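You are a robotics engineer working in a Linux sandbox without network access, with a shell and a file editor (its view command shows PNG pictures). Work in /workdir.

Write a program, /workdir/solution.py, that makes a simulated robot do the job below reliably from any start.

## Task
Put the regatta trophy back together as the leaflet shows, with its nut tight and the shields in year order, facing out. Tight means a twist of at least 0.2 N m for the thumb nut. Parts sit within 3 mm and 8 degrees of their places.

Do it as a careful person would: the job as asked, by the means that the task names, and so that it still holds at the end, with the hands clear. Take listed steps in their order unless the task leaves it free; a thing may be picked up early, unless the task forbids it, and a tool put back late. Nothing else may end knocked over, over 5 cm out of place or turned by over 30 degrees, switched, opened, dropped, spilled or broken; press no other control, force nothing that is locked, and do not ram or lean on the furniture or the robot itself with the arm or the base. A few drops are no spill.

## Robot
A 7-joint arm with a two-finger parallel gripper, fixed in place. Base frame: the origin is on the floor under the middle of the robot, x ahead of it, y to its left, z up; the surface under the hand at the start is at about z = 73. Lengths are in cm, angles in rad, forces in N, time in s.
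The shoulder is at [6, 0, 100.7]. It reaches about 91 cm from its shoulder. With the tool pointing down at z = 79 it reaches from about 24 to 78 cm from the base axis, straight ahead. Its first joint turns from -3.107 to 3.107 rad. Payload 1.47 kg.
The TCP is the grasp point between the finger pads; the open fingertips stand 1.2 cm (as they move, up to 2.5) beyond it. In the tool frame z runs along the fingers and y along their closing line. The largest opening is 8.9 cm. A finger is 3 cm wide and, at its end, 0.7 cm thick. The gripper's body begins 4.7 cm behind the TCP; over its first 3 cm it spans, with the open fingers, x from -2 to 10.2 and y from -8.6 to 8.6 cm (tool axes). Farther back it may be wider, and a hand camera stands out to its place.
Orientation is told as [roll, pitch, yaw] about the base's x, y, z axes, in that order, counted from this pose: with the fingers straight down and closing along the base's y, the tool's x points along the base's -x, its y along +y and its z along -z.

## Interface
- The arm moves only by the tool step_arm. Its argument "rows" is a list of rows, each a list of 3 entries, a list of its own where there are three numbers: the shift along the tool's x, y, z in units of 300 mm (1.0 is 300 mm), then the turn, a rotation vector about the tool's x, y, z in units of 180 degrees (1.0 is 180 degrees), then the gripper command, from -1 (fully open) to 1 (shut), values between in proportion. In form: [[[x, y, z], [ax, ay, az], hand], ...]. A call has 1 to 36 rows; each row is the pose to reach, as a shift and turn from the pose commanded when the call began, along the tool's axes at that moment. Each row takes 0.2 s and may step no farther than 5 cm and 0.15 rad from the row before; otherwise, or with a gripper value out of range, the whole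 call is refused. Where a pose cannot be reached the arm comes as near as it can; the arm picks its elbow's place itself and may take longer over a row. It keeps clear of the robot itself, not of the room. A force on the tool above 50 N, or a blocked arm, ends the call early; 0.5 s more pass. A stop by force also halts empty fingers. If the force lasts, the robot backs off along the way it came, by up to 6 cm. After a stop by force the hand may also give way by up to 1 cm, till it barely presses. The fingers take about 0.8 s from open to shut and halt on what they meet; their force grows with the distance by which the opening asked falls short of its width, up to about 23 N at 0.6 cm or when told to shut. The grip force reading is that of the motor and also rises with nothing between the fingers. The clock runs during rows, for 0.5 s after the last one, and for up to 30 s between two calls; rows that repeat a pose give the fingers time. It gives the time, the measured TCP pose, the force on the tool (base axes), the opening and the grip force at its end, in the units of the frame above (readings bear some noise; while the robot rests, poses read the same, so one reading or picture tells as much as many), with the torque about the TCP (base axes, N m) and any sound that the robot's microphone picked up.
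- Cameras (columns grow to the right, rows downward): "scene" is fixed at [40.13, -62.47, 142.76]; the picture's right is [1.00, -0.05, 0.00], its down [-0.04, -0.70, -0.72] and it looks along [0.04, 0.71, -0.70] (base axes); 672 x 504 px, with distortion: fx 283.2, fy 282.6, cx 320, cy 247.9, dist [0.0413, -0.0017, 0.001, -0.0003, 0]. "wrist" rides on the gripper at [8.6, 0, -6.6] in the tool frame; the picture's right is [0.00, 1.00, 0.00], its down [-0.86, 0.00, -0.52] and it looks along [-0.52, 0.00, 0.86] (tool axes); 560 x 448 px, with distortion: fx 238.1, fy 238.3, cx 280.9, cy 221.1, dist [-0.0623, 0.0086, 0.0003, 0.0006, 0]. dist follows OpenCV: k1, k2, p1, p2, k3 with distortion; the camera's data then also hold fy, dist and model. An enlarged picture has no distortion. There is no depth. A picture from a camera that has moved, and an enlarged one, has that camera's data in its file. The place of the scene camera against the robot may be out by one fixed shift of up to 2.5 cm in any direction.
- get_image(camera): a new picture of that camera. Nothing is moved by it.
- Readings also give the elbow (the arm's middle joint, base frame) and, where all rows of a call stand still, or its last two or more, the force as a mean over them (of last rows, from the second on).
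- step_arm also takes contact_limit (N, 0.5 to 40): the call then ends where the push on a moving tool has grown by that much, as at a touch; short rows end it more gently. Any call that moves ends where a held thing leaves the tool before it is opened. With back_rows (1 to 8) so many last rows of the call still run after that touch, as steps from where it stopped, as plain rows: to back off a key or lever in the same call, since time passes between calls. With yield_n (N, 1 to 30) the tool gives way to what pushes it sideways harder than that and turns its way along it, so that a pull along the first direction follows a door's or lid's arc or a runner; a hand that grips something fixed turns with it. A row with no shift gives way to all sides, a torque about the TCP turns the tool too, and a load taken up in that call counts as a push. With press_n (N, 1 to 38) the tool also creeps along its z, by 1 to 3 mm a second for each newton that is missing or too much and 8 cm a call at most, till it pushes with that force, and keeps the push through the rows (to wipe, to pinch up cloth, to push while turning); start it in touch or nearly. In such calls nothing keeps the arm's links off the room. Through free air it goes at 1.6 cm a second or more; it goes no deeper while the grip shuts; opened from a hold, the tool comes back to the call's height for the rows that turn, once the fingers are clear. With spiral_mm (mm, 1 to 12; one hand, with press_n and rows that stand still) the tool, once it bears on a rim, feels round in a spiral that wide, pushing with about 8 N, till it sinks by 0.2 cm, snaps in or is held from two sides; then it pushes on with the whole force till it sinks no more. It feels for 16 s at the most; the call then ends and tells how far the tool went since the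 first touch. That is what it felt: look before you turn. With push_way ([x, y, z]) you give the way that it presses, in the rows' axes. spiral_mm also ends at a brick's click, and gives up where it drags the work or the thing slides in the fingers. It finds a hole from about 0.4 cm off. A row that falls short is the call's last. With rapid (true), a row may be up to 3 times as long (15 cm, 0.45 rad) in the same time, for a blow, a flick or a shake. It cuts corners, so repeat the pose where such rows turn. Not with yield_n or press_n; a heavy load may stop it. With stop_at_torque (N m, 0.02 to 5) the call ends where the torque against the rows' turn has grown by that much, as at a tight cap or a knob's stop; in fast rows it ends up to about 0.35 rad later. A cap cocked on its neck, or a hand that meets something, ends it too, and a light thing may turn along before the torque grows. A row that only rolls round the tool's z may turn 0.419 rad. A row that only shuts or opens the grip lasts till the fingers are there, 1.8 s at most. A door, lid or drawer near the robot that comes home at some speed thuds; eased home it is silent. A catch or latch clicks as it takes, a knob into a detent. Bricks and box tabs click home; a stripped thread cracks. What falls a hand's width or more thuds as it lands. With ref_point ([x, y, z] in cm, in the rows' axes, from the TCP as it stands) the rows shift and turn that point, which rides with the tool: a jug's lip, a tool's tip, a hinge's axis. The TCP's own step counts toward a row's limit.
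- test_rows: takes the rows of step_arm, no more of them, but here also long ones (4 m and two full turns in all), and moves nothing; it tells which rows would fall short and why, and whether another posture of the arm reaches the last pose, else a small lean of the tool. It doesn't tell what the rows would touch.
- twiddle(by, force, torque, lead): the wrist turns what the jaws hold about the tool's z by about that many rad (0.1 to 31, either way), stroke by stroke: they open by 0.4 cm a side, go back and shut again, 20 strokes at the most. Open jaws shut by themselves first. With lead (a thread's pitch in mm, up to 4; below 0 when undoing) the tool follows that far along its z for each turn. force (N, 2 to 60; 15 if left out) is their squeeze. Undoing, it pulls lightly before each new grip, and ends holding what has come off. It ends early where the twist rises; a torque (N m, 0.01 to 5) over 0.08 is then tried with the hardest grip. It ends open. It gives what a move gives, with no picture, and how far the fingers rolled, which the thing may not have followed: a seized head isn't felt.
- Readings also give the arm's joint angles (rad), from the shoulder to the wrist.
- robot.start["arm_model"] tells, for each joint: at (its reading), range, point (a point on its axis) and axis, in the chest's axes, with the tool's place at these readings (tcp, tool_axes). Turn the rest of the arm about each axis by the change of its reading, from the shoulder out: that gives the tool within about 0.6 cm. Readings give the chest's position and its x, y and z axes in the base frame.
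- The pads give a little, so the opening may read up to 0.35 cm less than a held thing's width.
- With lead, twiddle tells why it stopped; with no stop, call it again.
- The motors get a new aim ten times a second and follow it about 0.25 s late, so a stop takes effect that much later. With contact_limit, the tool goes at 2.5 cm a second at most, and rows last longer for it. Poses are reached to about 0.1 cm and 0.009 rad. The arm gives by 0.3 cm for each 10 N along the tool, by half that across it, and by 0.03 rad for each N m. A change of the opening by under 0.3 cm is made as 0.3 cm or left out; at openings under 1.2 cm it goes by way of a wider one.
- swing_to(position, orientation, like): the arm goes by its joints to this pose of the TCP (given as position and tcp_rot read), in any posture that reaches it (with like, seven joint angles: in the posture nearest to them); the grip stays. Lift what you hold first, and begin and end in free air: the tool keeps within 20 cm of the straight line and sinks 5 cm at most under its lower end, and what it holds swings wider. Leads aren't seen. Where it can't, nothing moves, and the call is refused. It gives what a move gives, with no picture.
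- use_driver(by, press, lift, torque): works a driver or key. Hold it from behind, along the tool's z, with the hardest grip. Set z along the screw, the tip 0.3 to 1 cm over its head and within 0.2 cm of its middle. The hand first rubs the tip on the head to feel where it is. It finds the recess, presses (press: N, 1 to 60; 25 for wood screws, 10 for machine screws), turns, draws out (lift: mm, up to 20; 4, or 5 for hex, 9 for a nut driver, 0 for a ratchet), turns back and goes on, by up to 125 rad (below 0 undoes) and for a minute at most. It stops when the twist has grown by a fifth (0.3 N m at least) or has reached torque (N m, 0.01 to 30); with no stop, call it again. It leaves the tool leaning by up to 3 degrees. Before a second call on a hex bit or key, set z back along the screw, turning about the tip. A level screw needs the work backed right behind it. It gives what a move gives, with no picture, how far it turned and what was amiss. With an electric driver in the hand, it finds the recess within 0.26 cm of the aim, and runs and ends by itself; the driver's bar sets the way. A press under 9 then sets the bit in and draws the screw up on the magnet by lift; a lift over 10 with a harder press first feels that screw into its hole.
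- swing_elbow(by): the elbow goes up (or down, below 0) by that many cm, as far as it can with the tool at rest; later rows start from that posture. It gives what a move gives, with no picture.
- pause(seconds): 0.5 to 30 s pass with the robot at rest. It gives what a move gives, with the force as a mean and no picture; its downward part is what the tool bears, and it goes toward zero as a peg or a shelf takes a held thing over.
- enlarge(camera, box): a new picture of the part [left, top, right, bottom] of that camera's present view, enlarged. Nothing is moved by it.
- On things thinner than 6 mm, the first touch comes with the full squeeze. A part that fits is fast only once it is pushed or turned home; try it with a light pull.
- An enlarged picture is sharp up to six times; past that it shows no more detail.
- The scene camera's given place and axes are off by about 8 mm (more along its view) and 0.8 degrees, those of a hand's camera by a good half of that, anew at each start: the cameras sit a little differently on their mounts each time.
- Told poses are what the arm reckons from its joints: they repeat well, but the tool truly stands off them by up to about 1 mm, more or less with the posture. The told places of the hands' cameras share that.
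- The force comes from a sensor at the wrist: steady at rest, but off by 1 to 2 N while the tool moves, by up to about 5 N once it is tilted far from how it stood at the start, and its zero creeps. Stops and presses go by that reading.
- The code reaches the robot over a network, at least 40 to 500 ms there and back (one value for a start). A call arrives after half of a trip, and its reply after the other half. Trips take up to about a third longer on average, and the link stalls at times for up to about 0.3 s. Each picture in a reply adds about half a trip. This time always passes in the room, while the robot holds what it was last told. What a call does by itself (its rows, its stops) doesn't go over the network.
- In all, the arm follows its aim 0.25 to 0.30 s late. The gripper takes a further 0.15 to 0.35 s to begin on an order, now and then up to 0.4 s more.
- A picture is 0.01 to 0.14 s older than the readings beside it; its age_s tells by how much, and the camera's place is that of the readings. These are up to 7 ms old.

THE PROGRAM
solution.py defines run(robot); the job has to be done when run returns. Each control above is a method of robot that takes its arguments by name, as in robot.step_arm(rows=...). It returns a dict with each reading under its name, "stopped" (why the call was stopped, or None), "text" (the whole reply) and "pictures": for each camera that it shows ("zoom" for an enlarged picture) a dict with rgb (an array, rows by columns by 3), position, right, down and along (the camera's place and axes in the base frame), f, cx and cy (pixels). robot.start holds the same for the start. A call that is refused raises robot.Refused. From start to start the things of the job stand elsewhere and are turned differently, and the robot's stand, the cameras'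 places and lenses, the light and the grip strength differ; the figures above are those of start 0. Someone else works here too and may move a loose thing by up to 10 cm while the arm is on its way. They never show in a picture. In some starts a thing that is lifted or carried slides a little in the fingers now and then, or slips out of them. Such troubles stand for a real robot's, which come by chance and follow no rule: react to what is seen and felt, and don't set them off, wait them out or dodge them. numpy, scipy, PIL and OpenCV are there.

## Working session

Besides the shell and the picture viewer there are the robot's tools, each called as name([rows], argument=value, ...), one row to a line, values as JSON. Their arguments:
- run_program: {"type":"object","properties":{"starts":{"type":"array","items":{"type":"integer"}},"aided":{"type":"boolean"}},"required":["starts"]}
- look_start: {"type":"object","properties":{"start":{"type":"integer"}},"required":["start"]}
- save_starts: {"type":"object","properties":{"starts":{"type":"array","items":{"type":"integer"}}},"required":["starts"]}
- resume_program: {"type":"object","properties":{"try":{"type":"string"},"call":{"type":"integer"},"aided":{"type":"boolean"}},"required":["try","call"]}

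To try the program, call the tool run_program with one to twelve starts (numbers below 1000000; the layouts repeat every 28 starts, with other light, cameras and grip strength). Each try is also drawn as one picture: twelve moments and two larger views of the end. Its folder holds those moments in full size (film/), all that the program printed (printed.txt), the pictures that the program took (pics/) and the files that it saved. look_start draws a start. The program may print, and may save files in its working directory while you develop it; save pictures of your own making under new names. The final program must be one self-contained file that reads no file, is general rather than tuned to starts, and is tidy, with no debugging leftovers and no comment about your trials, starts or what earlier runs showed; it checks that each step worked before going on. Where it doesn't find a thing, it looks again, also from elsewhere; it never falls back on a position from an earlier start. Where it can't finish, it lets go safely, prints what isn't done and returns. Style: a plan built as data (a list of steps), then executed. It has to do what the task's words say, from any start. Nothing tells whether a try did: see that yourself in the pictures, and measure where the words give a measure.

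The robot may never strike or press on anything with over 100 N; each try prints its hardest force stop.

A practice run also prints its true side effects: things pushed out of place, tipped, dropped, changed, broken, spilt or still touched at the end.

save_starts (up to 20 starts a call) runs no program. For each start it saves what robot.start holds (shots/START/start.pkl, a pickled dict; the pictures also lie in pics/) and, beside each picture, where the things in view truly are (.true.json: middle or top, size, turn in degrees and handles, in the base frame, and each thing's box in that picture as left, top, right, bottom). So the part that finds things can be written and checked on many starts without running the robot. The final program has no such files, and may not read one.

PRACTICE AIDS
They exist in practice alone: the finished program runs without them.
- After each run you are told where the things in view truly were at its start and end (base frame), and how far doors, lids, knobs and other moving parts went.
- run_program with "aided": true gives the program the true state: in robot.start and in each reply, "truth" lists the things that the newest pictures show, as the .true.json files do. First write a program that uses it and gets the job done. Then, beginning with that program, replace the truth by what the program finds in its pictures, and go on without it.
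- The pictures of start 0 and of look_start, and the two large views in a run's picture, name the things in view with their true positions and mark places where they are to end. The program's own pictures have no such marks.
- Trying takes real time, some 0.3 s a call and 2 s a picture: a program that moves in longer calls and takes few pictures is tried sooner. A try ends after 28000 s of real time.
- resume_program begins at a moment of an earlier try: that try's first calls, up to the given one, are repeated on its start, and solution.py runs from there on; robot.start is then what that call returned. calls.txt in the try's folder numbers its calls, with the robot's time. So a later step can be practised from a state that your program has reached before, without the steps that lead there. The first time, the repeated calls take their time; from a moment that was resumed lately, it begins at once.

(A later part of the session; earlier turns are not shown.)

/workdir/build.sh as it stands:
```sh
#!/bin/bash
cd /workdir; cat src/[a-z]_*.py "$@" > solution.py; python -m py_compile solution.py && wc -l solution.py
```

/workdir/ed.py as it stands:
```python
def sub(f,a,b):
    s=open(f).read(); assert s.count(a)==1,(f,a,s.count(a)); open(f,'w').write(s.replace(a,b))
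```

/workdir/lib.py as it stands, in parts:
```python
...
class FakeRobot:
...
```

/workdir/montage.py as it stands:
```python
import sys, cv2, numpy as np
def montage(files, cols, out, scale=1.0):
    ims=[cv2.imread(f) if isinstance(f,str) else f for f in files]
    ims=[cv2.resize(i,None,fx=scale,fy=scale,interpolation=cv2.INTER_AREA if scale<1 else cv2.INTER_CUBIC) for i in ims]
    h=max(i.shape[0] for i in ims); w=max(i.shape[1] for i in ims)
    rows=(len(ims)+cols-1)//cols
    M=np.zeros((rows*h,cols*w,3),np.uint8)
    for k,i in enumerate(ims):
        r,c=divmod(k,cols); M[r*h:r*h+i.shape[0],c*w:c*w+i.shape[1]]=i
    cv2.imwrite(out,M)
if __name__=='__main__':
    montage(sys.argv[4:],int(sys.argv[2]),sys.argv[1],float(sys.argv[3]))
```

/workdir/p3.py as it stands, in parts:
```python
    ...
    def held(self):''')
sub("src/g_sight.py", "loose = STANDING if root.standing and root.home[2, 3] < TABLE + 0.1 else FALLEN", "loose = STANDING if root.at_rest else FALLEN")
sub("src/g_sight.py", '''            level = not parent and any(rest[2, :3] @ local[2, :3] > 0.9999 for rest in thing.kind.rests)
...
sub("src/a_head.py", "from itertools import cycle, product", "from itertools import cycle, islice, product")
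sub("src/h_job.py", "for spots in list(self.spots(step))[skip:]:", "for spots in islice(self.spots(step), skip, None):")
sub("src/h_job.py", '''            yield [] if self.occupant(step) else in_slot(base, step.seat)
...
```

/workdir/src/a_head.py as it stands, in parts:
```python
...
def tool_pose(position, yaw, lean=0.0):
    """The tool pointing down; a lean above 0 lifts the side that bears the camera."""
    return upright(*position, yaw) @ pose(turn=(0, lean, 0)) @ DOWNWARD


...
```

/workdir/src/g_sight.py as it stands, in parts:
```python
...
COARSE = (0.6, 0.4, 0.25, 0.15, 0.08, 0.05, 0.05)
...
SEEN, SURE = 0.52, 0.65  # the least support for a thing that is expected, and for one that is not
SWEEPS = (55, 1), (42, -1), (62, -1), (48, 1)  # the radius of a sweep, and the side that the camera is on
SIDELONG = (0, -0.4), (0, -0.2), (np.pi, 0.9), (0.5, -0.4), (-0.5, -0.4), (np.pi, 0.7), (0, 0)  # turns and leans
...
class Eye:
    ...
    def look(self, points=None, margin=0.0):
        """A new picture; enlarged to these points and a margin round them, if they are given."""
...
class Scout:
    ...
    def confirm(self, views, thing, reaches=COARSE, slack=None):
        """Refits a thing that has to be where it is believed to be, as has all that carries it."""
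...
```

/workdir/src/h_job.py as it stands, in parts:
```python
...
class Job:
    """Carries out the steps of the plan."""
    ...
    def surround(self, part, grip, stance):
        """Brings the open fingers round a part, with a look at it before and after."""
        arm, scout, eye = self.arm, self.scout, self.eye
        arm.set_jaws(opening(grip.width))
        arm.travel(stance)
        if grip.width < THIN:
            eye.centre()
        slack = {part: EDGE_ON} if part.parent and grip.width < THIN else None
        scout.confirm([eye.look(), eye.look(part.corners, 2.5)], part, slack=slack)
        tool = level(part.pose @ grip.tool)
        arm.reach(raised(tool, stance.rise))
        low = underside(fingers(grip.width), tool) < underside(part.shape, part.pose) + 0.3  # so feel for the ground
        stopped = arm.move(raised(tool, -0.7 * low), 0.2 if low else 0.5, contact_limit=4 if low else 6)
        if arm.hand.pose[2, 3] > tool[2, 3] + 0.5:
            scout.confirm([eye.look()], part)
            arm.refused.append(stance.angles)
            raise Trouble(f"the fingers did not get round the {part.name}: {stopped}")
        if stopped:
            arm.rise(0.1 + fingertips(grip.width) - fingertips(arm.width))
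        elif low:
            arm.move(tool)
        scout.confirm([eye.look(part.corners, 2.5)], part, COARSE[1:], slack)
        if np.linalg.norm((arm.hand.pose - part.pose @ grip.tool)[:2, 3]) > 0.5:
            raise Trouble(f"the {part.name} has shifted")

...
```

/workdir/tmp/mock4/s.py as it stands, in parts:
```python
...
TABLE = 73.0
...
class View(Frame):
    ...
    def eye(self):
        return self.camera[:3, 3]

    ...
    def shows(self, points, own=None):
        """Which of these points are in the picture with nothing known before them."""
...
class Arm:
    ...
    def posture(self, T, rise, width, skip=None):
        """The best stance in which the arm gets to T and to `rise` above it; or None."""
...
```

```bash
cd /workdir && cat src/b_arm.py; grep -n "calibrated\|trying\|rank_" runs/023_start19/printed.txt | head -30 | cut -c1-200; head -80 runs/023_start19/calls.txt | cut -c1-110 | awk 'NR>30'
```

```text
# ---------------------------------------------------------------- the arm

class Linkage:
    """Forward and inverse kinematics from the robot's own description."""

    def __init__(self, start):
        model = start["arm_model"]
        chest = np.array(start["chest position"], float)
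        self.rest = np.array(model["at"])
        self.limits = np.array(model["range"])
        self.points = np.array(model["point"]) + chest
        self.axes = unit(np.array(model["axis"]))
        self.tool = np.eye(4)
        self.tool[:3, :3] = Rotation.from_matrix(np.array(model["tool_axes"]).T).as_matrix()
        self.tool[:3, 3] = np.array(model["tcp"]) + chest
        self.shoulder = self.points[0]

    def forward(self, angles):
        """The tool's pose, and a point and the direction of each joint's axis."""
        R, t = np.eye(3), np.zeros(3)
        points, axes = np.empty((7, 3)), np.empty((7, 3))
        for i, change in enumerate(angles - self.rest):
            points[i], axes[i] = R @ self.points[i] + t, R @ self.axes[i]
            step = cv2.Rodrigues(axes[i] * change)[0]
            R, t = step @ R, step @ (t - points[i]) + points[i]
        T = np.eye(4)
        T[:3, :3], T[:3, 3] = R, t
        return T @ self.tool, points, axes

    def bearing(self, position):
        return float(np.arctan2(position[1] - self.shoulder[1], position[0] - self.shoulder[0]))

    def radius(self, position):
        return float(np.hypot(*(position[:2] - self.shoulder[:2])))

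    def solve(self, T, swivel=0.0, near=None):
        """Joint angles for a pose, elbow up, with the third joint at swivel; or None."""
        if near is None:
            wrist = T[:3, 3] - 24 * T[:3, 2]
            heading = self.bearing(wrist)
            stretch = np.clip((self.radius(wrist) - 42) / 30, -0.6, 0.9)
            near = [heading - swivel, 0.7 * stretch, swivel, 2.1 - 1.4 * stretch, 0, 1.2,
                    wrap(heading - yaw_of(T) - np.pi)]
        angles = np.array(near, float)
        angles[2] = swivel
        free = [0, 1, 3, 4, 5, 6]
        for _ in range(30):
            now, points, axes = self.forward(angles)
            miss = np.r_[(T[:3, 3] - now[:3, 3]) / 30, cv2.Rodrigues(T[:3, :3] @ now[:3, :3].T)[0].ravel()]
            if np.linalg.norm(miss) < 1e-3:
                angles[6] = wrap(angles[6])
                return angles
            J = np.c_[np.cross(axes, now[:3, 3] - points) / 30, axes].T[:, free]
            step = np.linalg.solve(J.T @ J + 1e-4 * np.eye(6), J.T @ miss)
            angles[free] += step * min(1.0, 0.5 / np.abs(step).max())
        return None

    def ease(self, angles):
        """How far a posture stays from the joints' ends, full stretch, a straight wrist and leaning back."""
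        if angles is None:
            return -1.0
        room = np.minimum(angles - self.limits[:, 0], self.limits[:, 1] - angles)
        return float(min(room.min(), angles[3] - 0.35, abs(angles[5]) - 0.1, angles[1] + 0.75))

1:  001_rank_plinth c 23 [0.84] [(0.89, 39.2, 50.1, 73.0, (1.0), None), (0.81, 38.8, 49.8, 73.0, (1.0), None), (0.66, 39.1, 50.1, 73.0, (1.0), None)] true-off [-0.5 -0.  -0. ] []
2:  002_rank_leaflet c 23 [0.8] [(0.81, 55.0, 64.4, 73.0, (1.0), None), (0.69, 51.3, 68.8, 73.0, (1.0), None), (0.58, -11.5, 78.7, 73.0, (1.0), None)]
3:  003_rank_block c 23 [0.84] [(0.82, 61.9, 31.2, 73.0, (1.0), None), (0.5, 62.0, 31.3, 73.0, (1.0), None), (0.41, 57.5, 28.5, 73.0, (1.0), None)]
6:  calibrated the pictures of the plinth do not agree [-0.03 -0.36  0.65] [-0.1 -0.5 -0.3] c 48
7:the pictures of the plinth do not agree; trying again
8:  004_rank_plinth c 72 [0.9] [(0.89, 32.0, 44.3, 73.0, (1.0), None), (0.89, 32.0, 44.3, 73.0, (1.0), None), (0.63, 31.8, 44.5, 73.0, (1.0), None)] true-off [-0.3 -0.2 -0. ] []
9:  005_rank_leaflet c 72 [0.91] [(0.91, 54.6, 64.3, 73.0, (1.0), None), (0.48, 31.7, 34.9, 73.0, (1.0), None), (0.44, 28.8, 38.8, 73.0, (1.0), None)]
10:  006_rank_block c 72 [0.87] [(0.51, 61.8, 31.4, 73.0, (1.0), None), (0.43, -17.3, 62.7, 73.0, (1.0), None), (0.42, -19.3, 65.2, 73.0, (1.0), None)]
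11:the block is not in sight; trying again
12:  007_rank_plinth c 74 [0.0] [(-0.1, -34.9, -79.8, 73.0, (1.0), None), (-0.1, -32.2, -79.8, 73.0, (1.0), None), (-0.1, -34.9, -79.8, 73.0, (1.0), None)]
13:the plinth is not in sight; trying again
14:  008_rank_plinth c 98 [0.86] [(0.88, 32.2, 44.2, 73.0, (1.0), None), (0.88, 32.1, 44.2, 73.0, (1.0), None), (0.6, 31.9, 44.8, 73.0, (1.0), None)] true-off [-0.5 -0.1 -0. ] []
15:  009_rank_leaflet c 98 [0.84] [(0.84, 54.8, 64.2, 73.0, (1.0), None), (0.55, 41.0, 51.9, 73.0, (1.0), None), (0.45, 49.4, -36.5, 73.0, (1.0), None)]
16:  010_rank_block c 98 [0.52] [(0.55, 61.0, 29.7, 73.0, (1.0), None), (0.49, 61.9, 31.2, 73.0, (1.0), None), (0.45, -29.9, -9.5, 73.0, (1.0), None)]
17:the block is not in sight; trying again
18:  011_rank_plinth c 121 [0.81] [(0.83, 32.3, 44.0, 73.0, (1.0), None), (0.83, 32.3, 44.0, 73.0, (1.0), None), (0.61, 32.2, 44.3, 73.0, (1.0), None)] true-off [-0.6  0.1 -0. ] []
19:  012_rank_leaflet c 121 [0.8] [(0.81, 55.0, 64.3, 73.0, (1.0), None), (0.68, 51.1, 69.0, 73.0, (1.0), None), (0.58, 79.7, 45.0, 73.0, (1.0), None)]
20:  013_rank_block c 121 [0.84] [(0.81, 61.9, 31.1, 73.0, (1.0), None), (0.5, 62.0, 31.3, 73.0, (1.0), None), (0.41, 57.6, 28.5, 73.0, (1.0), None)]
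21:  calibrated None [-0.14  0.05  0.89] [-0.2 -0.5 -0.5] c 146
22:  014_rank_strip c 146 [0.83] [(0.85, 43.1, 22.7, 73.0, (1.0), None), (0.85, 43.1, 22.7, 73.0, (1.0), None), (0.41, 39.0, 18.2, 73.0, (1.0), None)]
23:  015_rank_strip c 154 [0.86] [(0.8, 43.1, 22.7, 73.0, (1.0), None), (0.8, 43.1, 22.7, 73.0, (1.0), None), (0.24, 31.4, 26.2, 73.0, (1.0), None)] true-off [-0.1 -0.  -0. ] []
25:  016_rank_hull c 154 [0.83] [(0.83, 4.3, 57.6, 73.0, (1.0), None), (0.62, 5.7, 56.1, 73.0, (1.0), None), (0.57, 7.1, 54.5, 73.0, (1.0), None)] true-off [-0.  -0.1  0. ] []
26:  017_rank_sea c 154 [0.88] [((0.88), 8.2, 79.9, 73.0, (1.0), None), ((0.39), 8.4, 64.5, 73.0, (1.0), None), ((0.31), 21.3, 60.7, 73.0, (1.0), None)] true-off [-0.2 -0.1  0. ] []
27:  018_rank_round c 154 [0.83] [((0.83), 21.5, 60.4, 73.0, (1.0), None), ((0.5), 8.8, 64.1, 73.0, (1.0), None), ((0.45), -14.8, 86.1, 72.9, (1.0), None)] true-off [-0.1 -0.1  0. ] []
28:  019_rank_bell c 154 [0.79] [((0.78), 8.4, 64.7, 73.0, (1.0), None), ((0.48), -1.5, 97.0, 73.0, (1.0), None), ((0.46), -15.9, 85.5, 72.9, (1.0), None)] true-off [-0.1 -0.1  0. ] []
29:  020_rank_column c 154 [0.84] [((0.84), 18.7, 68.2, 73.0, (1.0), None), ((0.51), 47.1, 29.3, 73.0, (1.0), None), ((0.37), 20.2, 66.2, 73.0, (1.0), None)] true-off [-0.1 -0.1  0. ] []
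30:  021_rank_thumb c 154 [0.86] [((0.86), 47.0, 29.4, 73.0, (1.0), None), ((0.37), -1.7, 97.5, 73.0, (1.0), None), ((0.33), 5.9, 96.0, 73.0, (1.0), None)] true-off [-0.1 -0.  -0. ] []
50:the blue shield has slipped out of the fingers; trying again
51:  027_rank_blue c 187 [0.66, 0.79] [(0.71, 29.5, 40.2, 77.0, (1.0), 'plinth'), (0.62, 29.5, 40.2, 76.4, (1.0), 'plinth'), (0.53, 29.1, 39.1, 76.6, (-0.0), None)] true-off [  4.9 -10.2  -2. ] [(76.7
52:  028_rank_blue c 205 [0.42, 0.67] [(0.47, 29.5, 40.2, 76.4, (1.0), 'plinth'), (0.45, 29.3, 40.0, 76.8, (1.0), 'plinth'), (0.45, 29.5, 40.1, 76.6, (1.0), 'plinth')] true-off [  4.9 -10.3  -1.4] [(7
31 57.6 s enlarge
32 61.0 s swing_to
33 62.2 s step_arm
34 62.5 s enlarge
35 65.2 s swing_to
36 67.6 s swing_to
37 69.6 s step_arm
38 69.9 s enlarge
39 72.6 s swing_to
40 74.3 s swing_to
41 75.7 s step_arm
42 75.9 s enlarge
43 79.1 s swing_to
44 80.3 s step_arm
45 80.6 s enlarge
46 82.8 s swing_to
47 84.0 s step_arm
48 84.3 s enlarge
49 86.3 s step_arm
50 88.3 s step_arm
51 89.9 s swing_to
52 91.5 s swing_to
53 92.7 s step_arm
54 93.0 s get_image
55 95.3 s swing_to
56 97.3 s step_arm
57 97.6 s get_image
58 100.0 s swing_to
59 102.0 s step_arm
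60 102.3 s get_image
61 104.1 s swing_to
62 105.3 s step_arm
63 105.6 s get_image
64 108.0 s swing_to
65 109.9 s step_arm
66 110.2 s get_image
67 112.0 s swing_to
68 113.2 s step_arm
69 113.4 s get_image
70 116.0 s swing_to
71 117.9 s step_arm
72 118.2 s get_image
73 135.3 s step_arm
74 136.5 s step_arm
75 139.4 s step_arm
76 140.6 s step_arm
77 143.6 s swing_to
78 146.6 s swing_to
79 147.8 s step_arm
80 148.1 s get_image
```

```bash
cd /workdir && cat > t50.py <<'EOF'
from lib import *
for s in (19,3,10):
    job=Job(FakeRobot(s)); arm=job.arm
    for radius,side in SWEEPS+((58,-1),(55,-1),(62,1),(66,1)):
        out=[]
        for bearing in np.radians(np.arange(-50,101,25)):
            x,y=arm.linkage.shoulder[:2]+radius*np.array([np.cos(bearing),np.sin(bearing)])
            T=tool_pose((x,y,TABLE+40),bearing+side*1.57,0.3); st=arm.posture(T,0.0,arm.width)
            out.append(st and round(st.cost,2))
        print(s,radius,side,out, arm.linkage.shoulder)
EOF
python t50.py
```

```text
19 55 1 [np.float64(0.03), np.float64(0.03), np.float64(0.03), np.float64(0.03), np.float64(0.03), np.float64(0.03), np.float64(0.03)] [  6.     0.01 100.71]
19 42 -1 [np.float64(0.03), np.float64(0.03), np.float64(0.03), np.float64(0.03), np.float64(0.03), np.float64(0.03), np.float64(0.03)] [  6.     0.01 100.71]
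19 62 -1 [None, None, None, None, None, None, None] [  6.     0.01 100.71]
19 48 1 [np.float64(0.03), np.float64(0.03), np.float64(0.03), np.float64(0.03), np.float64(0.03), np.float64(0.03), np.float64(0.03)] [  6.     0.01 100.71]
19 58 -1 [np.float64(0.03), np.float64(0.03), np.float64(0.03), np.float64(0.03), np.float64(0.03), np.float64(0.03), np.float64(0.03)] [  6.     0.01 100.71]
19 55 -1 [np.float64(0.03), np.float64(0.03), np.float64(0.03), np.float64(0.03), np.float64(0.03), np.float64(0.03), np.float64(0.03)] [  6.     0.01 100.71]
19 62 1 [None, None, None, None, None, None, None] [  6.     0.01 100.71]
19 66 1 [None, None, None, None, None, None, None] [  6.     0.01 100.71]
3 55 1 [np.float64(0.03), np.float64(0.03), np.float64(0.03), np.float64(0.03), np.float64(0.03), np.float64(0.03), np.float64(0.03)] [  6.    0.  100.7]
3 42 -1 [np.float64(0.03), np.float64(0.03), np.float64(0.03), np.float64(0.03), np.float64(0.03), np.float64(0.03), np.float64(0.03)] [  6.    0.  100.7]
3 62 -1 [None, None, None, None, None, None, None] [  6.    0.  100.7]
3 48 1 [np.float64(0.03), np.float64(0.03), np.float64(0.03), np.float64(0.03), np.float64(0.03), np.float64(0.03), np.float64(0.03)] [  6.    0.  100.7]
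3 58 -1 [np.float64(0.03), np.float64(0.03), np.float64(0.03), np.float64(0.03), np.float64(0.03), np.float64(0.03), np.float64(0.03)] [  6.    0.  100.7]
3 55 -1 [np.float64(0.03), np.float64(0.03), np.float64(0.03), np.float64(0.03), np.float64(0.03), np.float64(0.03), np.float64(0.03)] [  6.    0.  100.7]
3 62 1 [None, None, None, None, None, None, None] [  6.    0.  100.7]
3 66 1 [None, None, None, None, None, None, None] [  6.    0.  100.7]
10 55 1 [np.float64(0.03), np.float64(0.03), np.float64(0.03), np.float64(0.03), np.float64(0.03), np.float64(0.03), np.float64(0.03)] [  5.99   0.01 100.71]
10 42 -1 [np.float64(0.03), np.float64(0.03), np.float64(0.03), np.float64(0.03), np.float64(0.03), np.float64(0.03), np.float64(0.03)] [  5.99   0.01 100.71]
10 62 -1 [None, None, None, None, None, None, None] [  5.99   0.01 100.71]
10 48 1 [np.float64(0.03), np.float64(0.03), np.float64(0.03), np.float64(0.03), np.float64(0.03), np.float64(0.03), np.float64(0.03)] [  5.99   0.01 100.71]
10 58 -1 [np.float64(0.03), np.float64(0.03), np.float64(0.03), np.float64(0.03), np.float64(0.03), np.float64(0.03), np.float64(0.03)] [  5.99   0.01 100.71]
10 55 -1 [np.float64(0.03), np.float64(0.03), np.float64(0.03), np.float64(0.03), np.float64(0.03), np.float64(0.03), np.float64(0.03)] [  5.99   0.01 100.71]
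10 62 1 [None, None, None, None, None, None, None] [  5.99   0.01 100.71]
10 66 1 [None, None, None, None, None, None, None] [  5.99   0.01 100.71]
```

```bash
cd /workdir && python - <<'EOF'
from ed import sub
sub("src/g_sight.py", "(42, -1), (62, -1), (48, 1)", "(42, -1), (57, -1), (48, 1)")
EOF
./build.sh dev_log.py && (timeout 560 python mock.py 5 "[('drop','blue shield',0),('drop','jib',1)]" 2>&1 | grep -v "^ *$" | grep "##\|trying\|Stop\|together\|Error\|Traceback\|File\|END\|spot\|Not done" | cut -c1-150 | head -60) & cd /workdir && sleep 3; (timeout 560 python mock.py 12 "[('drop','red shield',1),('drop','rudder',0),('drop','mainsail',0)]" 2>&1 | grep "##\|trying\|Stop\|together\|Error\|Traceback\|File\|END\|Not done" | cut -c1-150 | head -60 > tmp/mock2.txt); wait; echo; cat tmp/mock2.txt
```

```text
1986 solution.py
  spot plinth [ 0.  -4.5  3.4] 1.0 short 0.0 lean 35 cost 0.83 rise 7.5 [ 1.1  0.5  0.   1.7 -0.6  1.2  2.1]
## dropped ('drop', 'blue shield', 0) [43.862  3.177 73.2  ]
the blue shield has slipped out of the fingers; trying again
  spot plinth [ 0.  -4.5  3.4] 1.0 short 0.0 lean 55 cost 1.45 rise 4.5 [ 0.9  0.5  0.   2.6 -0.  -0.8  0. ]
## seated blue shield [-0.    0.01  0.01]
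  spot plinth [-4.2 -4.5  3.4] 1.0 short 0.0 lean 0 cost 0.03 rise 4.5 [1.  0.5 0.  1.8 0.  0.9 1.6]
## seated white shield [-0.01 -0.01  0.01]
  spot plinth [-8.4 -4.5  3.4] 1.0 short 0.0 lean 0 cost 0.03 rise 4.5 [ 1.1  0.5  0.   1.8 -0.   0.9 -1.4]
## seated red shield [-0.01 -0.    0.01]
  spot plinth [ 4.2 -4.5  3.4] 1.0 short 0.0 lean 0 cost 0.03 rise 4.5 [0.8 0.5 0.  1.8 0.  0.9 1.5]
## seated yellow shield [-0.   -0.01  0.  ]
  spot plinth [ 8.4 -4.5  3.4] 1.0 short 0.0 lean 0 cost 0.03 rise 4.5 [0.8 0.5 0.  1.8 0.  0.9 1.4]
## seated green shield [ 0.01 -0.01  0.01]
  spot plinth [0.  0.7 3.4] 1.0 short 0.0 lean 35 cost 1.11 rise 13.5 [ 0.7  0.6  0.   1.3  0.6  1.4 -2. ]
## seated round tier [-0.01  0.01  0.01]
  spot plinth [0.  0.7 5.2] 1.0 short 0.0 lean 35 cost 1.08 rise 12.0 [ 1.1  0.6  0.   1.3 -0.6  1.4  2. ]
## seated bell foot [-0.   -0.    0.02]
  spot plinth [0.  0.7 6.8] 1.0 short 0.0 lean 15 cost 0.29 rise 10.5 [ 0.8  0.5  0.   1.5  0.3  1.1 -1.4]
## seated column [-0.01  0.    0.02]
  spot plinth [0.  0.7 9.4] 1.0 short 0.0 lean 0 cost 0.03 rise 7.5 [ 0.9  0.5  0.   1.4  0.   1.2 -1.2]
## seated sea disc [-0.02  0.    0.03]
  spot plinth [ 0.   0.7 10.6] 1.0 short 0.0 lean 0 cost 0.03 rise 6.0 [ 0.9  0.5  0.   1.4  0.   1.2 -1.6]
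## seated hull [ 0.   -0.01  0.03]
  spot plinth [ 0.   0.7 13.2] 1.0 short 0.0 lean 0 cost 0.03 rise 4.5 [ 0.9  0.5  0.   1.4  0.   1.2 -1.2]
## seated thumb nut [-0.03  0.02  0.7 ]
  spot hull [7.6 0.  2.6] 1.0 short 0.0 lean 0 cost 0.04 rise 6.0 [ 0.8  0.6  0.   1.3  0.   1.3 -1.7]
## seated rudder [-0.02 -0.01  0.06]
  spot hull [-2.9  0.   2.6] 1.0 short 0.0 lean 0 cost 0.04 rise 9.0 [ 0.9  0.6  0.   1.   0.   1.6 -1.6]
## seated mainsail [-0.02 -0.    0.05]
  spot hull [-6.   0.   2.6] 1.0 short 0.0 lean 15 cost 0.29 rise 13.5 [ 1.1  0.6  0.   0.9 -0.3  1.7  1.7]
## dropped ('drop', 'jib', 1) [60.433 13.089 73.456]
the jib has slipped out of the fingers; trying again
  spot None [11.  51.  73.5] -0.0 short 0.0 lean 0 cost 0.03 rise 4.5 [1.4 0.4 0.  2.1 0.  0.7 1.4]
## put down jib [10.9 51.  73.5] [ 0.06  1.   -0.04] 0.0
  spot block [8.  3.  4.4] 1.0 short 0.0 lean 58 cost 1.31 rise 10.5 [ 0.5  0.4  0.   2.3  0.5 -0.6 -0.2]
## seated jib [ 0.01  0.02 -0.  ]
  spot hull [-6.   0.   2.6] 1.0 short 0.0 lean 15 cost 0.29 rise 13.5 [ 1.1  0.6  0.   0.9 -0.3  1.7  1.7]
## seated jib [-0.03 -0.01  0.03]
The trophy is together.
END c 624 t 446 cpu 179

## seated blue shield [0.01 0.03 0.  ]
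## seated white shield [ 0.03  0.   -0.01]
## dropped ('drop', 'red shield', 1) [35.777 26.873 73.2  ]
the red shield has slipped out of the fingers; trying again
## put down red shield [18.8 49.2 73.2] [-0.    1.   -0.01] 0.0
## seated red shield [ 0.   -0.05  0.  ]
## seated red shield [-0.01 -0.   -0.  ]
## seated yellow shield [ 0.01 -0.   -0.  ]
## seated green shield [-0.    0.01  0.01]
## seated round tier [-0.    0.01  0.01]
## seated bell foot [-0.01  0.01 -0.01]
## seated column [-0.02  0.    0.02]
## seated sea disc [-0.03 -0.02  0.05]
## seated hull [-0.02 -0.01  0.02]
## put down thumb nut [17.5 47.6 73. ] [-0. -0.  1.] 0.0
## seated thumb nut [-0.02  0.02  0.7 ]
## dropped ('drop', 'rudder', 0) [60.763 27.25  73.634]
the rudder has slipped out of the fingers; trying again
the rudder is not where it was; trying again
the rudder is not where it was; trying again
the rudder is not where it was; trying again
the rudder is not where it was; trying again
the rudder is not where it was; trying again
the rudder is not where it was; trying again
the rudder is not where it was; trying again
the rudder is not where it was; trying again
the rudder is not where it was; trying again
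the rudder is not where it was; trying again
the rudder is not where it was; trying again
Stopping: too many attempts to slot the rudder have failed.
Not done: rudder, mainsail, jib.
END c 1010 t 751 cpu 287
## WRONG rudder
## WRONG mainsail
## WRONG jib
```

```bash
cd /workdir && tail -22 mock.py | cut -c1-220; ls -t tmp | head; ls -t tmp/mock* | head -30
```

```text
            Q=px(P)
            for tri,n in zip(simp,nor):
                if n@(cam[:3,3]-P[tri[0]])>0: cv2.fillConvexPoly(im,Q[tri],[c*(0.62+0.38*n@light) for c in col],cv2.LINE_8,4)
            if k==0:
                kind=s.w[name].kind if name!='f' else None; marks=MARKS.get(name,[])
                if kind and kind.round:
                    top=kind.shape.vertices[:,2].max(); e=apply(inverse(T),cam[:3,3])[2]; marks=[circle(0.33 if 'nut' in name else 0.62,top if e>top else 0)]
                if 'shield' in name and apply(inverse(T),cam[:3,3])[1]<0: marks=[np.array([(x,-0.2,1.8),(x+0.2,-0.2,1.8),(x+0.2,-0.2,2.5),(x,-0.2,2.5)]) for x in (-0.9,-0.4,0.1,0.6)]
                for m in marks: cv2.fillConvexPoly(im,px(apply(T,m)),(8,8,8) if sum(col)>200 or name=='plinth' else (120,80,50),cv2.LINE_8,4)
        im=cv2.resize(im,(560,448),interpolation=cv2.INTER_AREA)
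        return dict(rgb=im,position=told[:3,3],right=told[:3,0],down=told[:3,1],along=told[:3,2],f=f,cx=cx,cy=cy)
    def get_image(s,camera): p=s.pic0; return dict(stopped=None,text='',pictures={'wrist':s.render(p['f'],p['cx'],p['cy'])})
    def enlarge(s,camera,box):
        p=s.pic0; k=560/(box[2]-box[0]); return dict(stopped=None,text='',pictures={'zoom':s.render(p['f']*k,(p['cx']-box[0])*k,(p['cy']-box[1])*k)})
if __name__=='__main__':
    g={}; src=''.join(open(f).read() for f in sorted(glob.glob('/workdir/src/[a-z]_*.py')))+open('/workdir/dev_log.py').read()
    layout=int(sys.argv[1]); ev=eval(sys.argv[2]) if len(sys.argv)>2 else []; m=Mock(layout,ev)
    d=f'/workdir/tmp/mock{layout}'; os.system(f'rm -rf {d}; mkdir -p {d}'); os.chdir(d); open('s.py','w').write(src); exec(compile(src,d+'/s.py','exec'),g)
    g['run'](m)
    for st in MOUNTS.values():
        p=m.w[st.part]
        if p.parent is not m.w[st.base] or not (p.kind.round or gap_between(p.local,st.seat)[1]<0.1): print('## WRONG',st.part)
mock2.txt
mock12
mock5
m.png
mock4
m0.png
m1.png
a.txt
b.txt
b1.txt
tmp/mock2.txt
tmp/mock18.txt

tmp/mock12:
front.png
160_conf_plinth.pkl
160_conf_plinth.jpg
159_MISS_rudder.pkl
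159_MISS_rudder.jpg
158_conf_rudder.pkl
158_conf_rudder.jpg
157_rank_rudder.pkl
157_rank_rudder.jpg
156_rank_rudder.pkl
156_rank_rudder.jpg
155_MISS_rudder.pkl
155_MISS_rudder.jpg
154_conf_rudder.pkl
154_conf_rudder.jpg
153_rank_rudder.pkl
153_rank_rudder.jpg
152_rank_rudder.pkl
152_rank_rudder.jpg
151_MISS_rudder.pkl
151_MISS_rudder.jpg
150_conf_rudder.pkl
150_conf_rudder.jpg
149_rank_rudder.pkl
149_rank_rudder.jpg
148_rank_rudder.pkl
```

```bash
cd /workdir && python - <<'EOF'
import cv2, numpy as np
a=cv2.imread('tmp/mock12/158_conf_rudder.jpg'); b=cv2.imread('tmp/mock12/159_MISS_rudder.jpg')
cv2.imwrite('tmp/m.png',np.hstack([a[:,560:],b]))
EOF
cat src/e_view.py src/c_shape.py
```

```text
# ---------------------------------------------------------------- pictures

EDGE = 0.03  # the slope of log brightness, per pixel, that half counts as an edge


class View(Frame):
    """A picture and its camera.  `mount` is how the camera truly sits against its told pose."""

    def __init__(self, picture, mount, hand=(), things=()):
        told = np.eye(4)
        axes = np.array([picture["right"], picture["down"], picture["along"]]).T
        told[:3, :3], told[:3, 3] = Rotation.from_matrix(axes).as_matrix(), picture["position"]
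        super().__init__(told)
        self.mount, self.hand, self.things = mount, hand, things
        self.rgb = np.ascontiguousarray(picture["rgb"])
        self.tone = cv2.GaussianBlur(np.log(self.rgb.astype(np.float32) + 25), (0, 0), 0.8)
        self.size = np.array(self.rgb.shape[1::-1])
        self.focal = np.array([picture["f"], picture.get("fy", picture["f"])])
        self.centre = np.array([picture["cx"], picture["cy"]])
        self.dist = picture.get("dist")

    @property
    def camera(self):
        return self.local @ self.mount.local

    @property
    def eye(self):
        return self.camera[:3, 3]

    def project(self, points, camera=None):
        q = apply(inverse(self.camera if camera is None else camera), points)
        flat = q[..., :2] / np.maximum(q[..., 2:], 0.3 * np.abs(q[..., :2]).max(-1, keepdims=True) + 1e-6)
        if self.dist is not None:
            r2 = (flat ** 2).sum(-1, keepdims=True)
            flat = flat * (1 + self.dist[0] * r2 + self.dist[1] * r2 ** 2)
        return flat * self.focal + self.centre

    def shows(self, points, own=None):
        """Which of these points are in the picture with nothing known before them."""
        pixels = self.project(points)
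        free = ((pixels >= 3) & (pixels <= self.size - 4)).all(1)
        screens = [(shape, T, -0.05 if own and own.held else 0.12) for shape, T in self.hand]
        screens += [(thing.shape, thing.pose, -0.02) for thing in self.things if thing is not own]
        for shape, T, margin in screens:
            back = inverse(T)
            free[free] = ~shape.hides(apply(back, points[free]), apply(back, self.eye), margin)
        return free

    def open_part(self, skipped):
        """A mask of the picture without the hand and the known things, but for those skipped."""
        mask = np.ones(self.rgb.shape[:2], np.float32)
        screens = list(self.hand) + [(thing.shape, thing.pose) for thing in self.things if thing not in skipped]
        for shape, T in screens:
            for corners in shape.corners:
                rim = cv2.convexHull(self.project(apply(T, corners)).round().astype(np.int32))
                cv2.fillConvexPoly(mask, rim, 0.0)
        return cv2.erode(mask, np.ones((5, 5)), borderValue=0)

    def pixel_size(self, point):
        return float(np.linalg.norm(point - self.eye) / self.focal[0])

    @staticmethod
    def read(image, pixels):
        pixels = pixels.astype(np.float32)
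        return cv2.remap(image, pixels[..., 0], pixels[..., 1], cv2.INTER_LINEAR,
                         borderMode=cv2.BORDER_REPLICATE)

    def tones(self, thing, points):
        """The log colours at those of a thing's points that show."""
        points = apply(thing.pose, points)
        points = points[self.shows(points)]
        if not len(points):
            return np.zeros((0, 3))
        return np.log(self.read(self.rgb, self.project(points)[None])[0] + 5.0)

    def hue(self, thing, points):
        """The hue at a thing's points; None if too few show."""
        tones = self.tones(thing, points)
        return np.median(tones[:, ::2] - tones[:, 1:2], axis=0) if len(tones) > len(points) / 3 else None

    def face(self, shield):
        """Of the shield's side that shows: how strongly it is lettered, its sign along y, and its hue; or None."""
        sight = unit(apply(inverse(shield.pose), self.eye) - shield.shape.middle)
        side = np.sign(sight[1])
        rows = np.array([[(x, 0.2 * side, z) for x in np.linspace(-1.1, 1.1, 31)] for z in np.arange(1.1, 3, 0.15)])
        hue, lines = self.hue(shield, np.vstack(rows[:3])), [self.tones(shield, row) for row in rows[2:]]
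        ripples = sorted(detrend(line[:, :2].mean(1)).std() for line in lines if len(line) > 24)
        return (ripples[-3], side, hue) if abs(sight[1]) > 0.2 and len(ripples) > 7 and hue is not None else None

    def outline(self, thing):
        """The thing's edge points that show, their weights, pixels and normals in the picture."""
        shape, T = thing.shape, thing.pose
        index = shape.seen_from(apply(inverse(T), self.eye))
        index = index[self.shows(apply(T, shape.points[index]), thing)]
        points = apply(T, shape.points[index])
        pixels = self.project(points)
        along = self.project(points + 0.01 * shape.along[index] @ T[:3, :3].T) - pixels
        length = np.minimum(np.linalg.norm(along, axis=1) * shape.lengths[index] / 0.01, 8.0)
        return points, length / 4, pixels, unit(along)[:, ::-1] * (1, -1)

    def edges_near(self, pixels, normals, reach):
        """For each pixel, how far along its normal the likeliest edge lies, and how clear it is."""
        offsets = np.arange(-int(2 * reach) - 2, int(2 * reach) + 2.1, 0.5)
        sideways = normals[:, ::-1] * (1, -1)
        line = pixels[:, None] + offsets[None, :, None] * normals[:, None]
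        profile = sum(self.read(self.tone, line + s * sideways[:, None]) for s in (-2, 0, 2)) / 3
        slope = np.linalg.norm(profile[:, 4:] - profile[:, :-4], axis=2) / 2
        offsets = offsets[3:-3]
        before, here, after = slope[:, :-2], slope[:, 1:-1], slope[:, 2:]
        strength = here ** 2 / (here ** 2 + EDGE ** 2)
        merit = ((here >= before) & (here > after)) * strength * here ** 0.25 \
            * np.exp(-0.5 * (offsets / reach) ** 2)
        rows, best = np.arange(len(pixels)), merit.argmax(1)
        a, b, c = before[rows, best], here[rows, best], after[rows, best]
        fine = 0.25 * (a - c) / np.minimum(a - 2 * b + c, -1e-9)
        return offsets[best] + np.clip(fine, -0.25, 0.25), strength[rows, best] * (merit[rows, best] > 0)

    def support(self, thing, across=False):
        """The share of the thing's visible edges that the picture bears out; or of those that run across it."""
        points, weight, pixels, normals = self.outline(thing)
        if len(points) < 6:
            return 0.0
        if across:
            weight = weight * normals[:, 1] ** 4
        reach = max(1.2, 0.05 / self.pixel_size(points.mean(0)))
        offset, clear = self.edges_near(pixels, normals, reach)
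        return float((weight * clear * np.exp(-0.5 * (offset / reach) ** 2)).sum() / (weight.sum() + 0.1 + 2 * across))


def support(views, things):
    """The mean support for these things, by how much of them each view shows."""
    pairs = [(view.support(thing), view.outline(thing)[1].sum() ** 0.5) for view in views for thing in things]
    shares, weights = np.array(pairs).reshape(-1, 2).T
    return float(shares @ weights / (weights.sum() + 0.3))


def fit(sights, slack, reaches=(0.4, 0.25, 0.15, 0.08, 0.05, 0.05)):
    """Moves frames so that the things' edges fall on the edges in the pictures.

    sights lists (view, thing) pairs.  slack gives, for each frame that may move, how far it is
    likely to be from its home along and about its three axes.
    """
    frames = list(slack)
    stiffness = np.concatenate([1 / np.square(slack[frame]) for frame in frames])
    for distance in reaches:
        strays = [inverse(frame.home) @ frame.local for frame in frames]
        normal = np.diag(stiffness)
        pull = -stiffness * np.concatenate([np.r_[D[:3, 3], turn_of(D)] for D in strays])
        for view, thing in sights:
            points, weight, pixels, normals = view.outline(thing)
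            if len(points) < 4:
                continue
            reach = max(1.5, distance / view.pixel_size(points.mean(0)))
            offset, clear = view.edges_near(pixels, normals, reach)
            weight = weight * clear / (1 + (offset / reach) ** 2) ** 2 / (4 + reach ** 2 / 4)
            slope = np.stack([((view.project(points + nudge) - pixels) * normals).sum(1)
                              for nudge in 1e-3 * np.eye(3)], axis=1) / 1e-3
            movers = [(frame, frame.pose, 1) for frame in thing.chain]
            movers += [(view, view.local, -1), (view.mount, view.camera, -1)]
            J = np.zeros((len(points), len(stiffness)))
            for frame, T, sign in movers:
                if frame in slack:
                    axes, k = T[:3, :3] @ strays[frames.index(frame)][:3, :3].T, 6 * frames.index(frame)
                    J[:, k:k + 6] = sign * np.c_[slope @ axes, np.cross(points - T[:3, 3], slope) @ axes]
            normal += J.T @ (J * weight[:, None])
            pull += J.T @ (weight * offset)
        for frame, D, step in zip(frames, strays, np.linalg.solve(normal, pull).reshape(-1, 6)):
            frame.local = frame.home @ pose(D[:3, 3] + step[:3], step[3:]) @ pose(turn=turn_of(D))


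def scan(views, group, ground, span, spins, count, floor=None):
    """The likeliest places on level ground for a group of things, by their edges as seen from above.

    The things have to be put as if they stood on the origin.  `ground` is the pose of the middle
    of the area to search, `span` its half length and half width, and `floor` the thing whose top it
    is, if any.  Gives ground poses.
    """
    above, rows = 1000.0 * UP, []
    for thing in group:
        shape, T = thing.shape, thing.pose
        index = shape.seen_from(apply(inverse(T), above))
        rows.append(np.c_[apply(T, shape.points[index]), shape.along[index] @ T[:2, :3].T, shape.lengths[index]])
    rows = np.vstack(rows)
    rows = rows[rows[:, 2] > -0.1]
    length = np.cumsum(rows[:, 5] * np.hypot(rows[:, 3], rows[:, 4]))
    rows = rows[np.searchsorted(length, (np.arange(100) + 0.5) * length[-1] / 100)]
    spots, ways = rows[:, 0] + 1j * rows[:, 1], np.angle(rows[:, 3] + 1j * rows[:, 4])
    radius = np.abs(spots).max()
    cell = float(np.clip(radius / 30, 0.2, 0.6))
    levels = np.round(rows[:, 2] / cell / 2) * cell * 2
    border = int(radius / cell) + 2
    across, down = (np.array(span) / cell).astype(int)
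    x, y = np.meshgrid(np.arange(-across - border, across + border + 1), np.arange(-down - border, down + border + 1))
    plane = apply(ground, cell * np.stack([x, y, 0 * x], axis=-1))

    sums = {level: np.zeros(x.shape, np.complex64) for level in set(levels)}
    counts = {level: np.full(x.shape, 0.3, np.float32) for level in set(levels)}
    for view in views:
        blur = 0.4 * cell / view.pixel_size(np.r_[view.eye[:2], TABLE])
        picture = np.dstack([cv2.GaussianBlur(view.tone, (0, 0), blur), view.open_part(group + [floor])])
        for level in sums:
            flat_view = view.read(picture, view.project(plane + level * UP))
            slopes = [cv2.Sobel(flat_view[..., :3], -1, i, 1 - i, scale=0.125) for i in (1, 0)]
            doubled = ((slopes[0] + 1j * slopes[1]) ** 2).sum(2)
            sums[level] += flat_view[..., 3] * doubled / (np.abs(doubled) + (2 * EDGE) ** 2)
            counts[level] += flat_view[..., 3]
    fields = {level: sums[level] / counts[level] for level in sums}

    peaks = []
    for yaw in np.linspace(0, 2 * np.pi, int(4 * radius / cell) if spins else 1, endpoint=False):
        score = np.zeros((2 * down + 1, 2 * across + 1), np.float32)
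        for spot, way, level in zip(spots * np.exp(1j * yaw) / cell, ways + yaw, levels):
            i, j = border + round(spot.imag), border + round(spot.real)
            score -= (fields[level][i:i + 2 * down + 1, j:j + 2 * across + 1] * complex(np.exp(-2j * way))).real
        i, j = np.nonzero(score == cv2.dilate(score, np.ones((7, 7))))
        peaks += [(score[i[k], j[k]], upright(cell * (j[k] - across), cell * (i[k] - down), 0, yaw))
                  for k in np.argsort(-score[i, j])[:count]]
    places = []
    for _, T in sorted(peaks, key=lambda peak: -peak[0]):
        if all(shift > 6 * cell or turn > 0.4 for shift, turn in (gap_between(T, other) for other in places)):
            places.append(T)
        if len(places) == count:
            break
    return [ground @ T for T in places]


# ---------------------------------------------------------------- shapes

def box(x, y, z):
    """Corners of a box; each argument is a range, or half of a width about zero."""
    x, y, z = [r if np.ndim(r) else (-r, r) for r in (x, y, z)]
    return np.array([(a, b, c) for a in x for b in y for c in z], float)


def circle(radius, z, count=48):
    a = (np.arange(count) + 0.5) * 2 * np.pi / count
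    return np.c_[radius * np.cos(a), radius * np.sin(a), np.full(count, z)]


def turned(*profile, count=48):
    """A solid of revolution about z through these (radius, height) pairs."""
    return np.vstack([circle(radius, z, count) for radius, z in profile])


def plate(outline, half_thickness):
    """A plate in the x-z plane."""
    return np.array([(x, y, z) for x, z in outline for y in (-half_thickness, half_thickness)], float)


def oblong(x, y, half_x, half_y, z):
    return np.array([(x + a * half_x, y + b * half_y, z) for a, b in ((-1, -1), (1, -1), (1, 1), (-1, 1))])


class Shape:
    """Convex solids and closed lines drawn on them, with points along all their edges."""

    def __init__(self, solids, marks=(), spacing=0.25):
        self.corners = [np.array(points, float) for points in solids]
        self.planes, edges = [], []
        for points in self.corners:
            hull = ConvexHull(points)
            self.planes.append(np.unique(hull.equations.round(5), axis=0))
            normals = hull.equations[:, :3]
            for i, (face, beside) in enumerate(zip(hull.simplices, hull.neighbors)):
                for k, j in enumerate(beside):
                    bend = normals[i] @ normals[j]
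                    if j > i and bend < 0.9998:
                        a, b = points[np.delete(face, k)]
                        edges.append((a, b, normals[i], normals[j], bend < 0.93))
        for loop, normal in marks:
            edges += [(a, b, normal, normal, True) for a, b in zip(loop, np.roll(loop, -1, axis=0))]
        rows = []
        for a, b, first, second, sharp in edges:
            length = np.linalg.norm(b - a)
            count = max(1, round(length / spacing))
            rows += [np.r_[a + (b - a) * (k + 0.5) / count, (b - a) / length, first, second, sharp,
                           length / count] for k in range(count)]
        rows = np.array(rows)
        self.points, self.along, self.first, self.second = np.split(rows[:, :12], 4, axis=1)
        self.sharp, self.lengths = rows[:, 12] > 0, rows[:, 13]
        self.vertices = np.vstack(self.corners)
        self.middle = (self.vertices.min(0) + self.vertices.max(0)) / 2
        self.radius = np.linalg.norm(self.vertices - self.middle, axis=1).max()

    def hides(self, points, eye, margin=-0.02):
        """Which of these points lie behind the shape as seen from the eye (shape's frame)."""
        hidden = np.zeros(len(points), bool)
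        aside = np.linalg.norm(np.cross(unit(points - eye), self.middle - eye), axis=1)
        near = np.flatnonzero(aside < self.radius + margin)
        for planes in self.planes if len(near) else ():
            start = points[near] @ planes[:, :3].T + planes[:, 3] - margin
            rate = (eye - points[near]) @ planes[:, :3].T
            rate[np.abs(rate) < 1e-9] = 1e-9
            enter = np.where(rate < 0, -start / rate, 0.0).max(axis=1)
            leave = np.where(rate > 0, -start / rate, 1.0).min(axis=1)
            hidden[near] |= np.maximum(enter, 0.0) < np.minimum(leave, 1.0)
        return hidden

    def seen_from(self, eye):
        """Indices of the edge points that show from the eye (shape's frame)."""
        sight = unit(eye - self.points)
        a, b = (sight * self.first).sum(1), (sight * self.second).sum(1)
        index = np.flatnonzero(np.where(self.sharp, np.maximum(a, b) > 0.02, a * b < 0))
        return index[~self.hides(self.points[index], eye)]

    def distance(self, points, most):
        """About how near these points (shape's frame) come to the shape, if nearer than `most`."""
        for corners, planes in zip(self.corners, self.planes):
            near = points[((points > corners.min(0) - most) & (points < corners.max(0) + most)).all(1)]
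            if len(near):
                most = min(most, (near @ planes[:, :3].T + planes[:, 3]).max(axis=1).min())
        return float(most)


def underside(shape, T):
    """The height of the lowest point of a shape at this pose."""
    return float(apply(T, shape.vertices)[:, 2].min())


def resting(shape, up):
    """The pose of a shape on level ground with this direction of its own up, and its middle over the origin."""
    T = pose()
    T[:3, :3] = Rotation.align_vectors([UP], [up])[0].as_matrix()
    return pose((*-apply(T, shape.middle)[:2], -underside(shape, T))) @ T


def distance_between(first, A, second, B, most):
    """About how near two shapes at these poses come to each other, if nearer than `most`."""
    D = inverse(A) @ B
    if np.linalg.norm(apply(D, second.middle) - first.middle) > first.radius + second.radius + most:
        return most
    most = first.distance(apply(D, second.points), most)
    return second.distance(apply(inverse(D), first.points), most)
```

View /workdir/tmp/m.png

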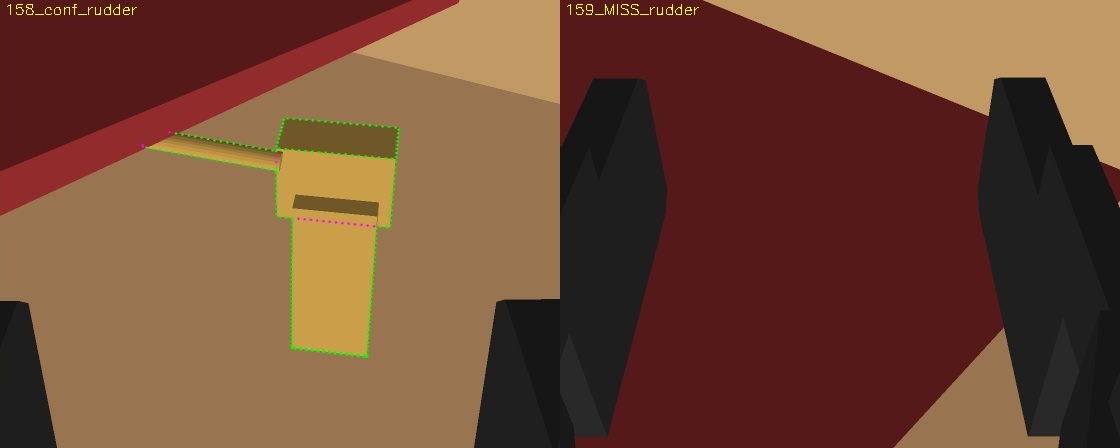

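```bash
cd /workdir && python - <<'EOF'
from ed import sub
sub("src/h_job.py", '''        scout.confirm([eye.look(part.corners, 2.5)], part, COARSE[1:], slack)
        if np.linalg''', '''        view = eye.look(part.corners, 2.5)
        if view.shows(part.corners, part).mean() > 0.1:
            scout.confirm([view], part, COARSE[1:], slack)
        if np.linalg''')
EOF
./build.sh dev_log.py
```

```text
1988 solution.py
```

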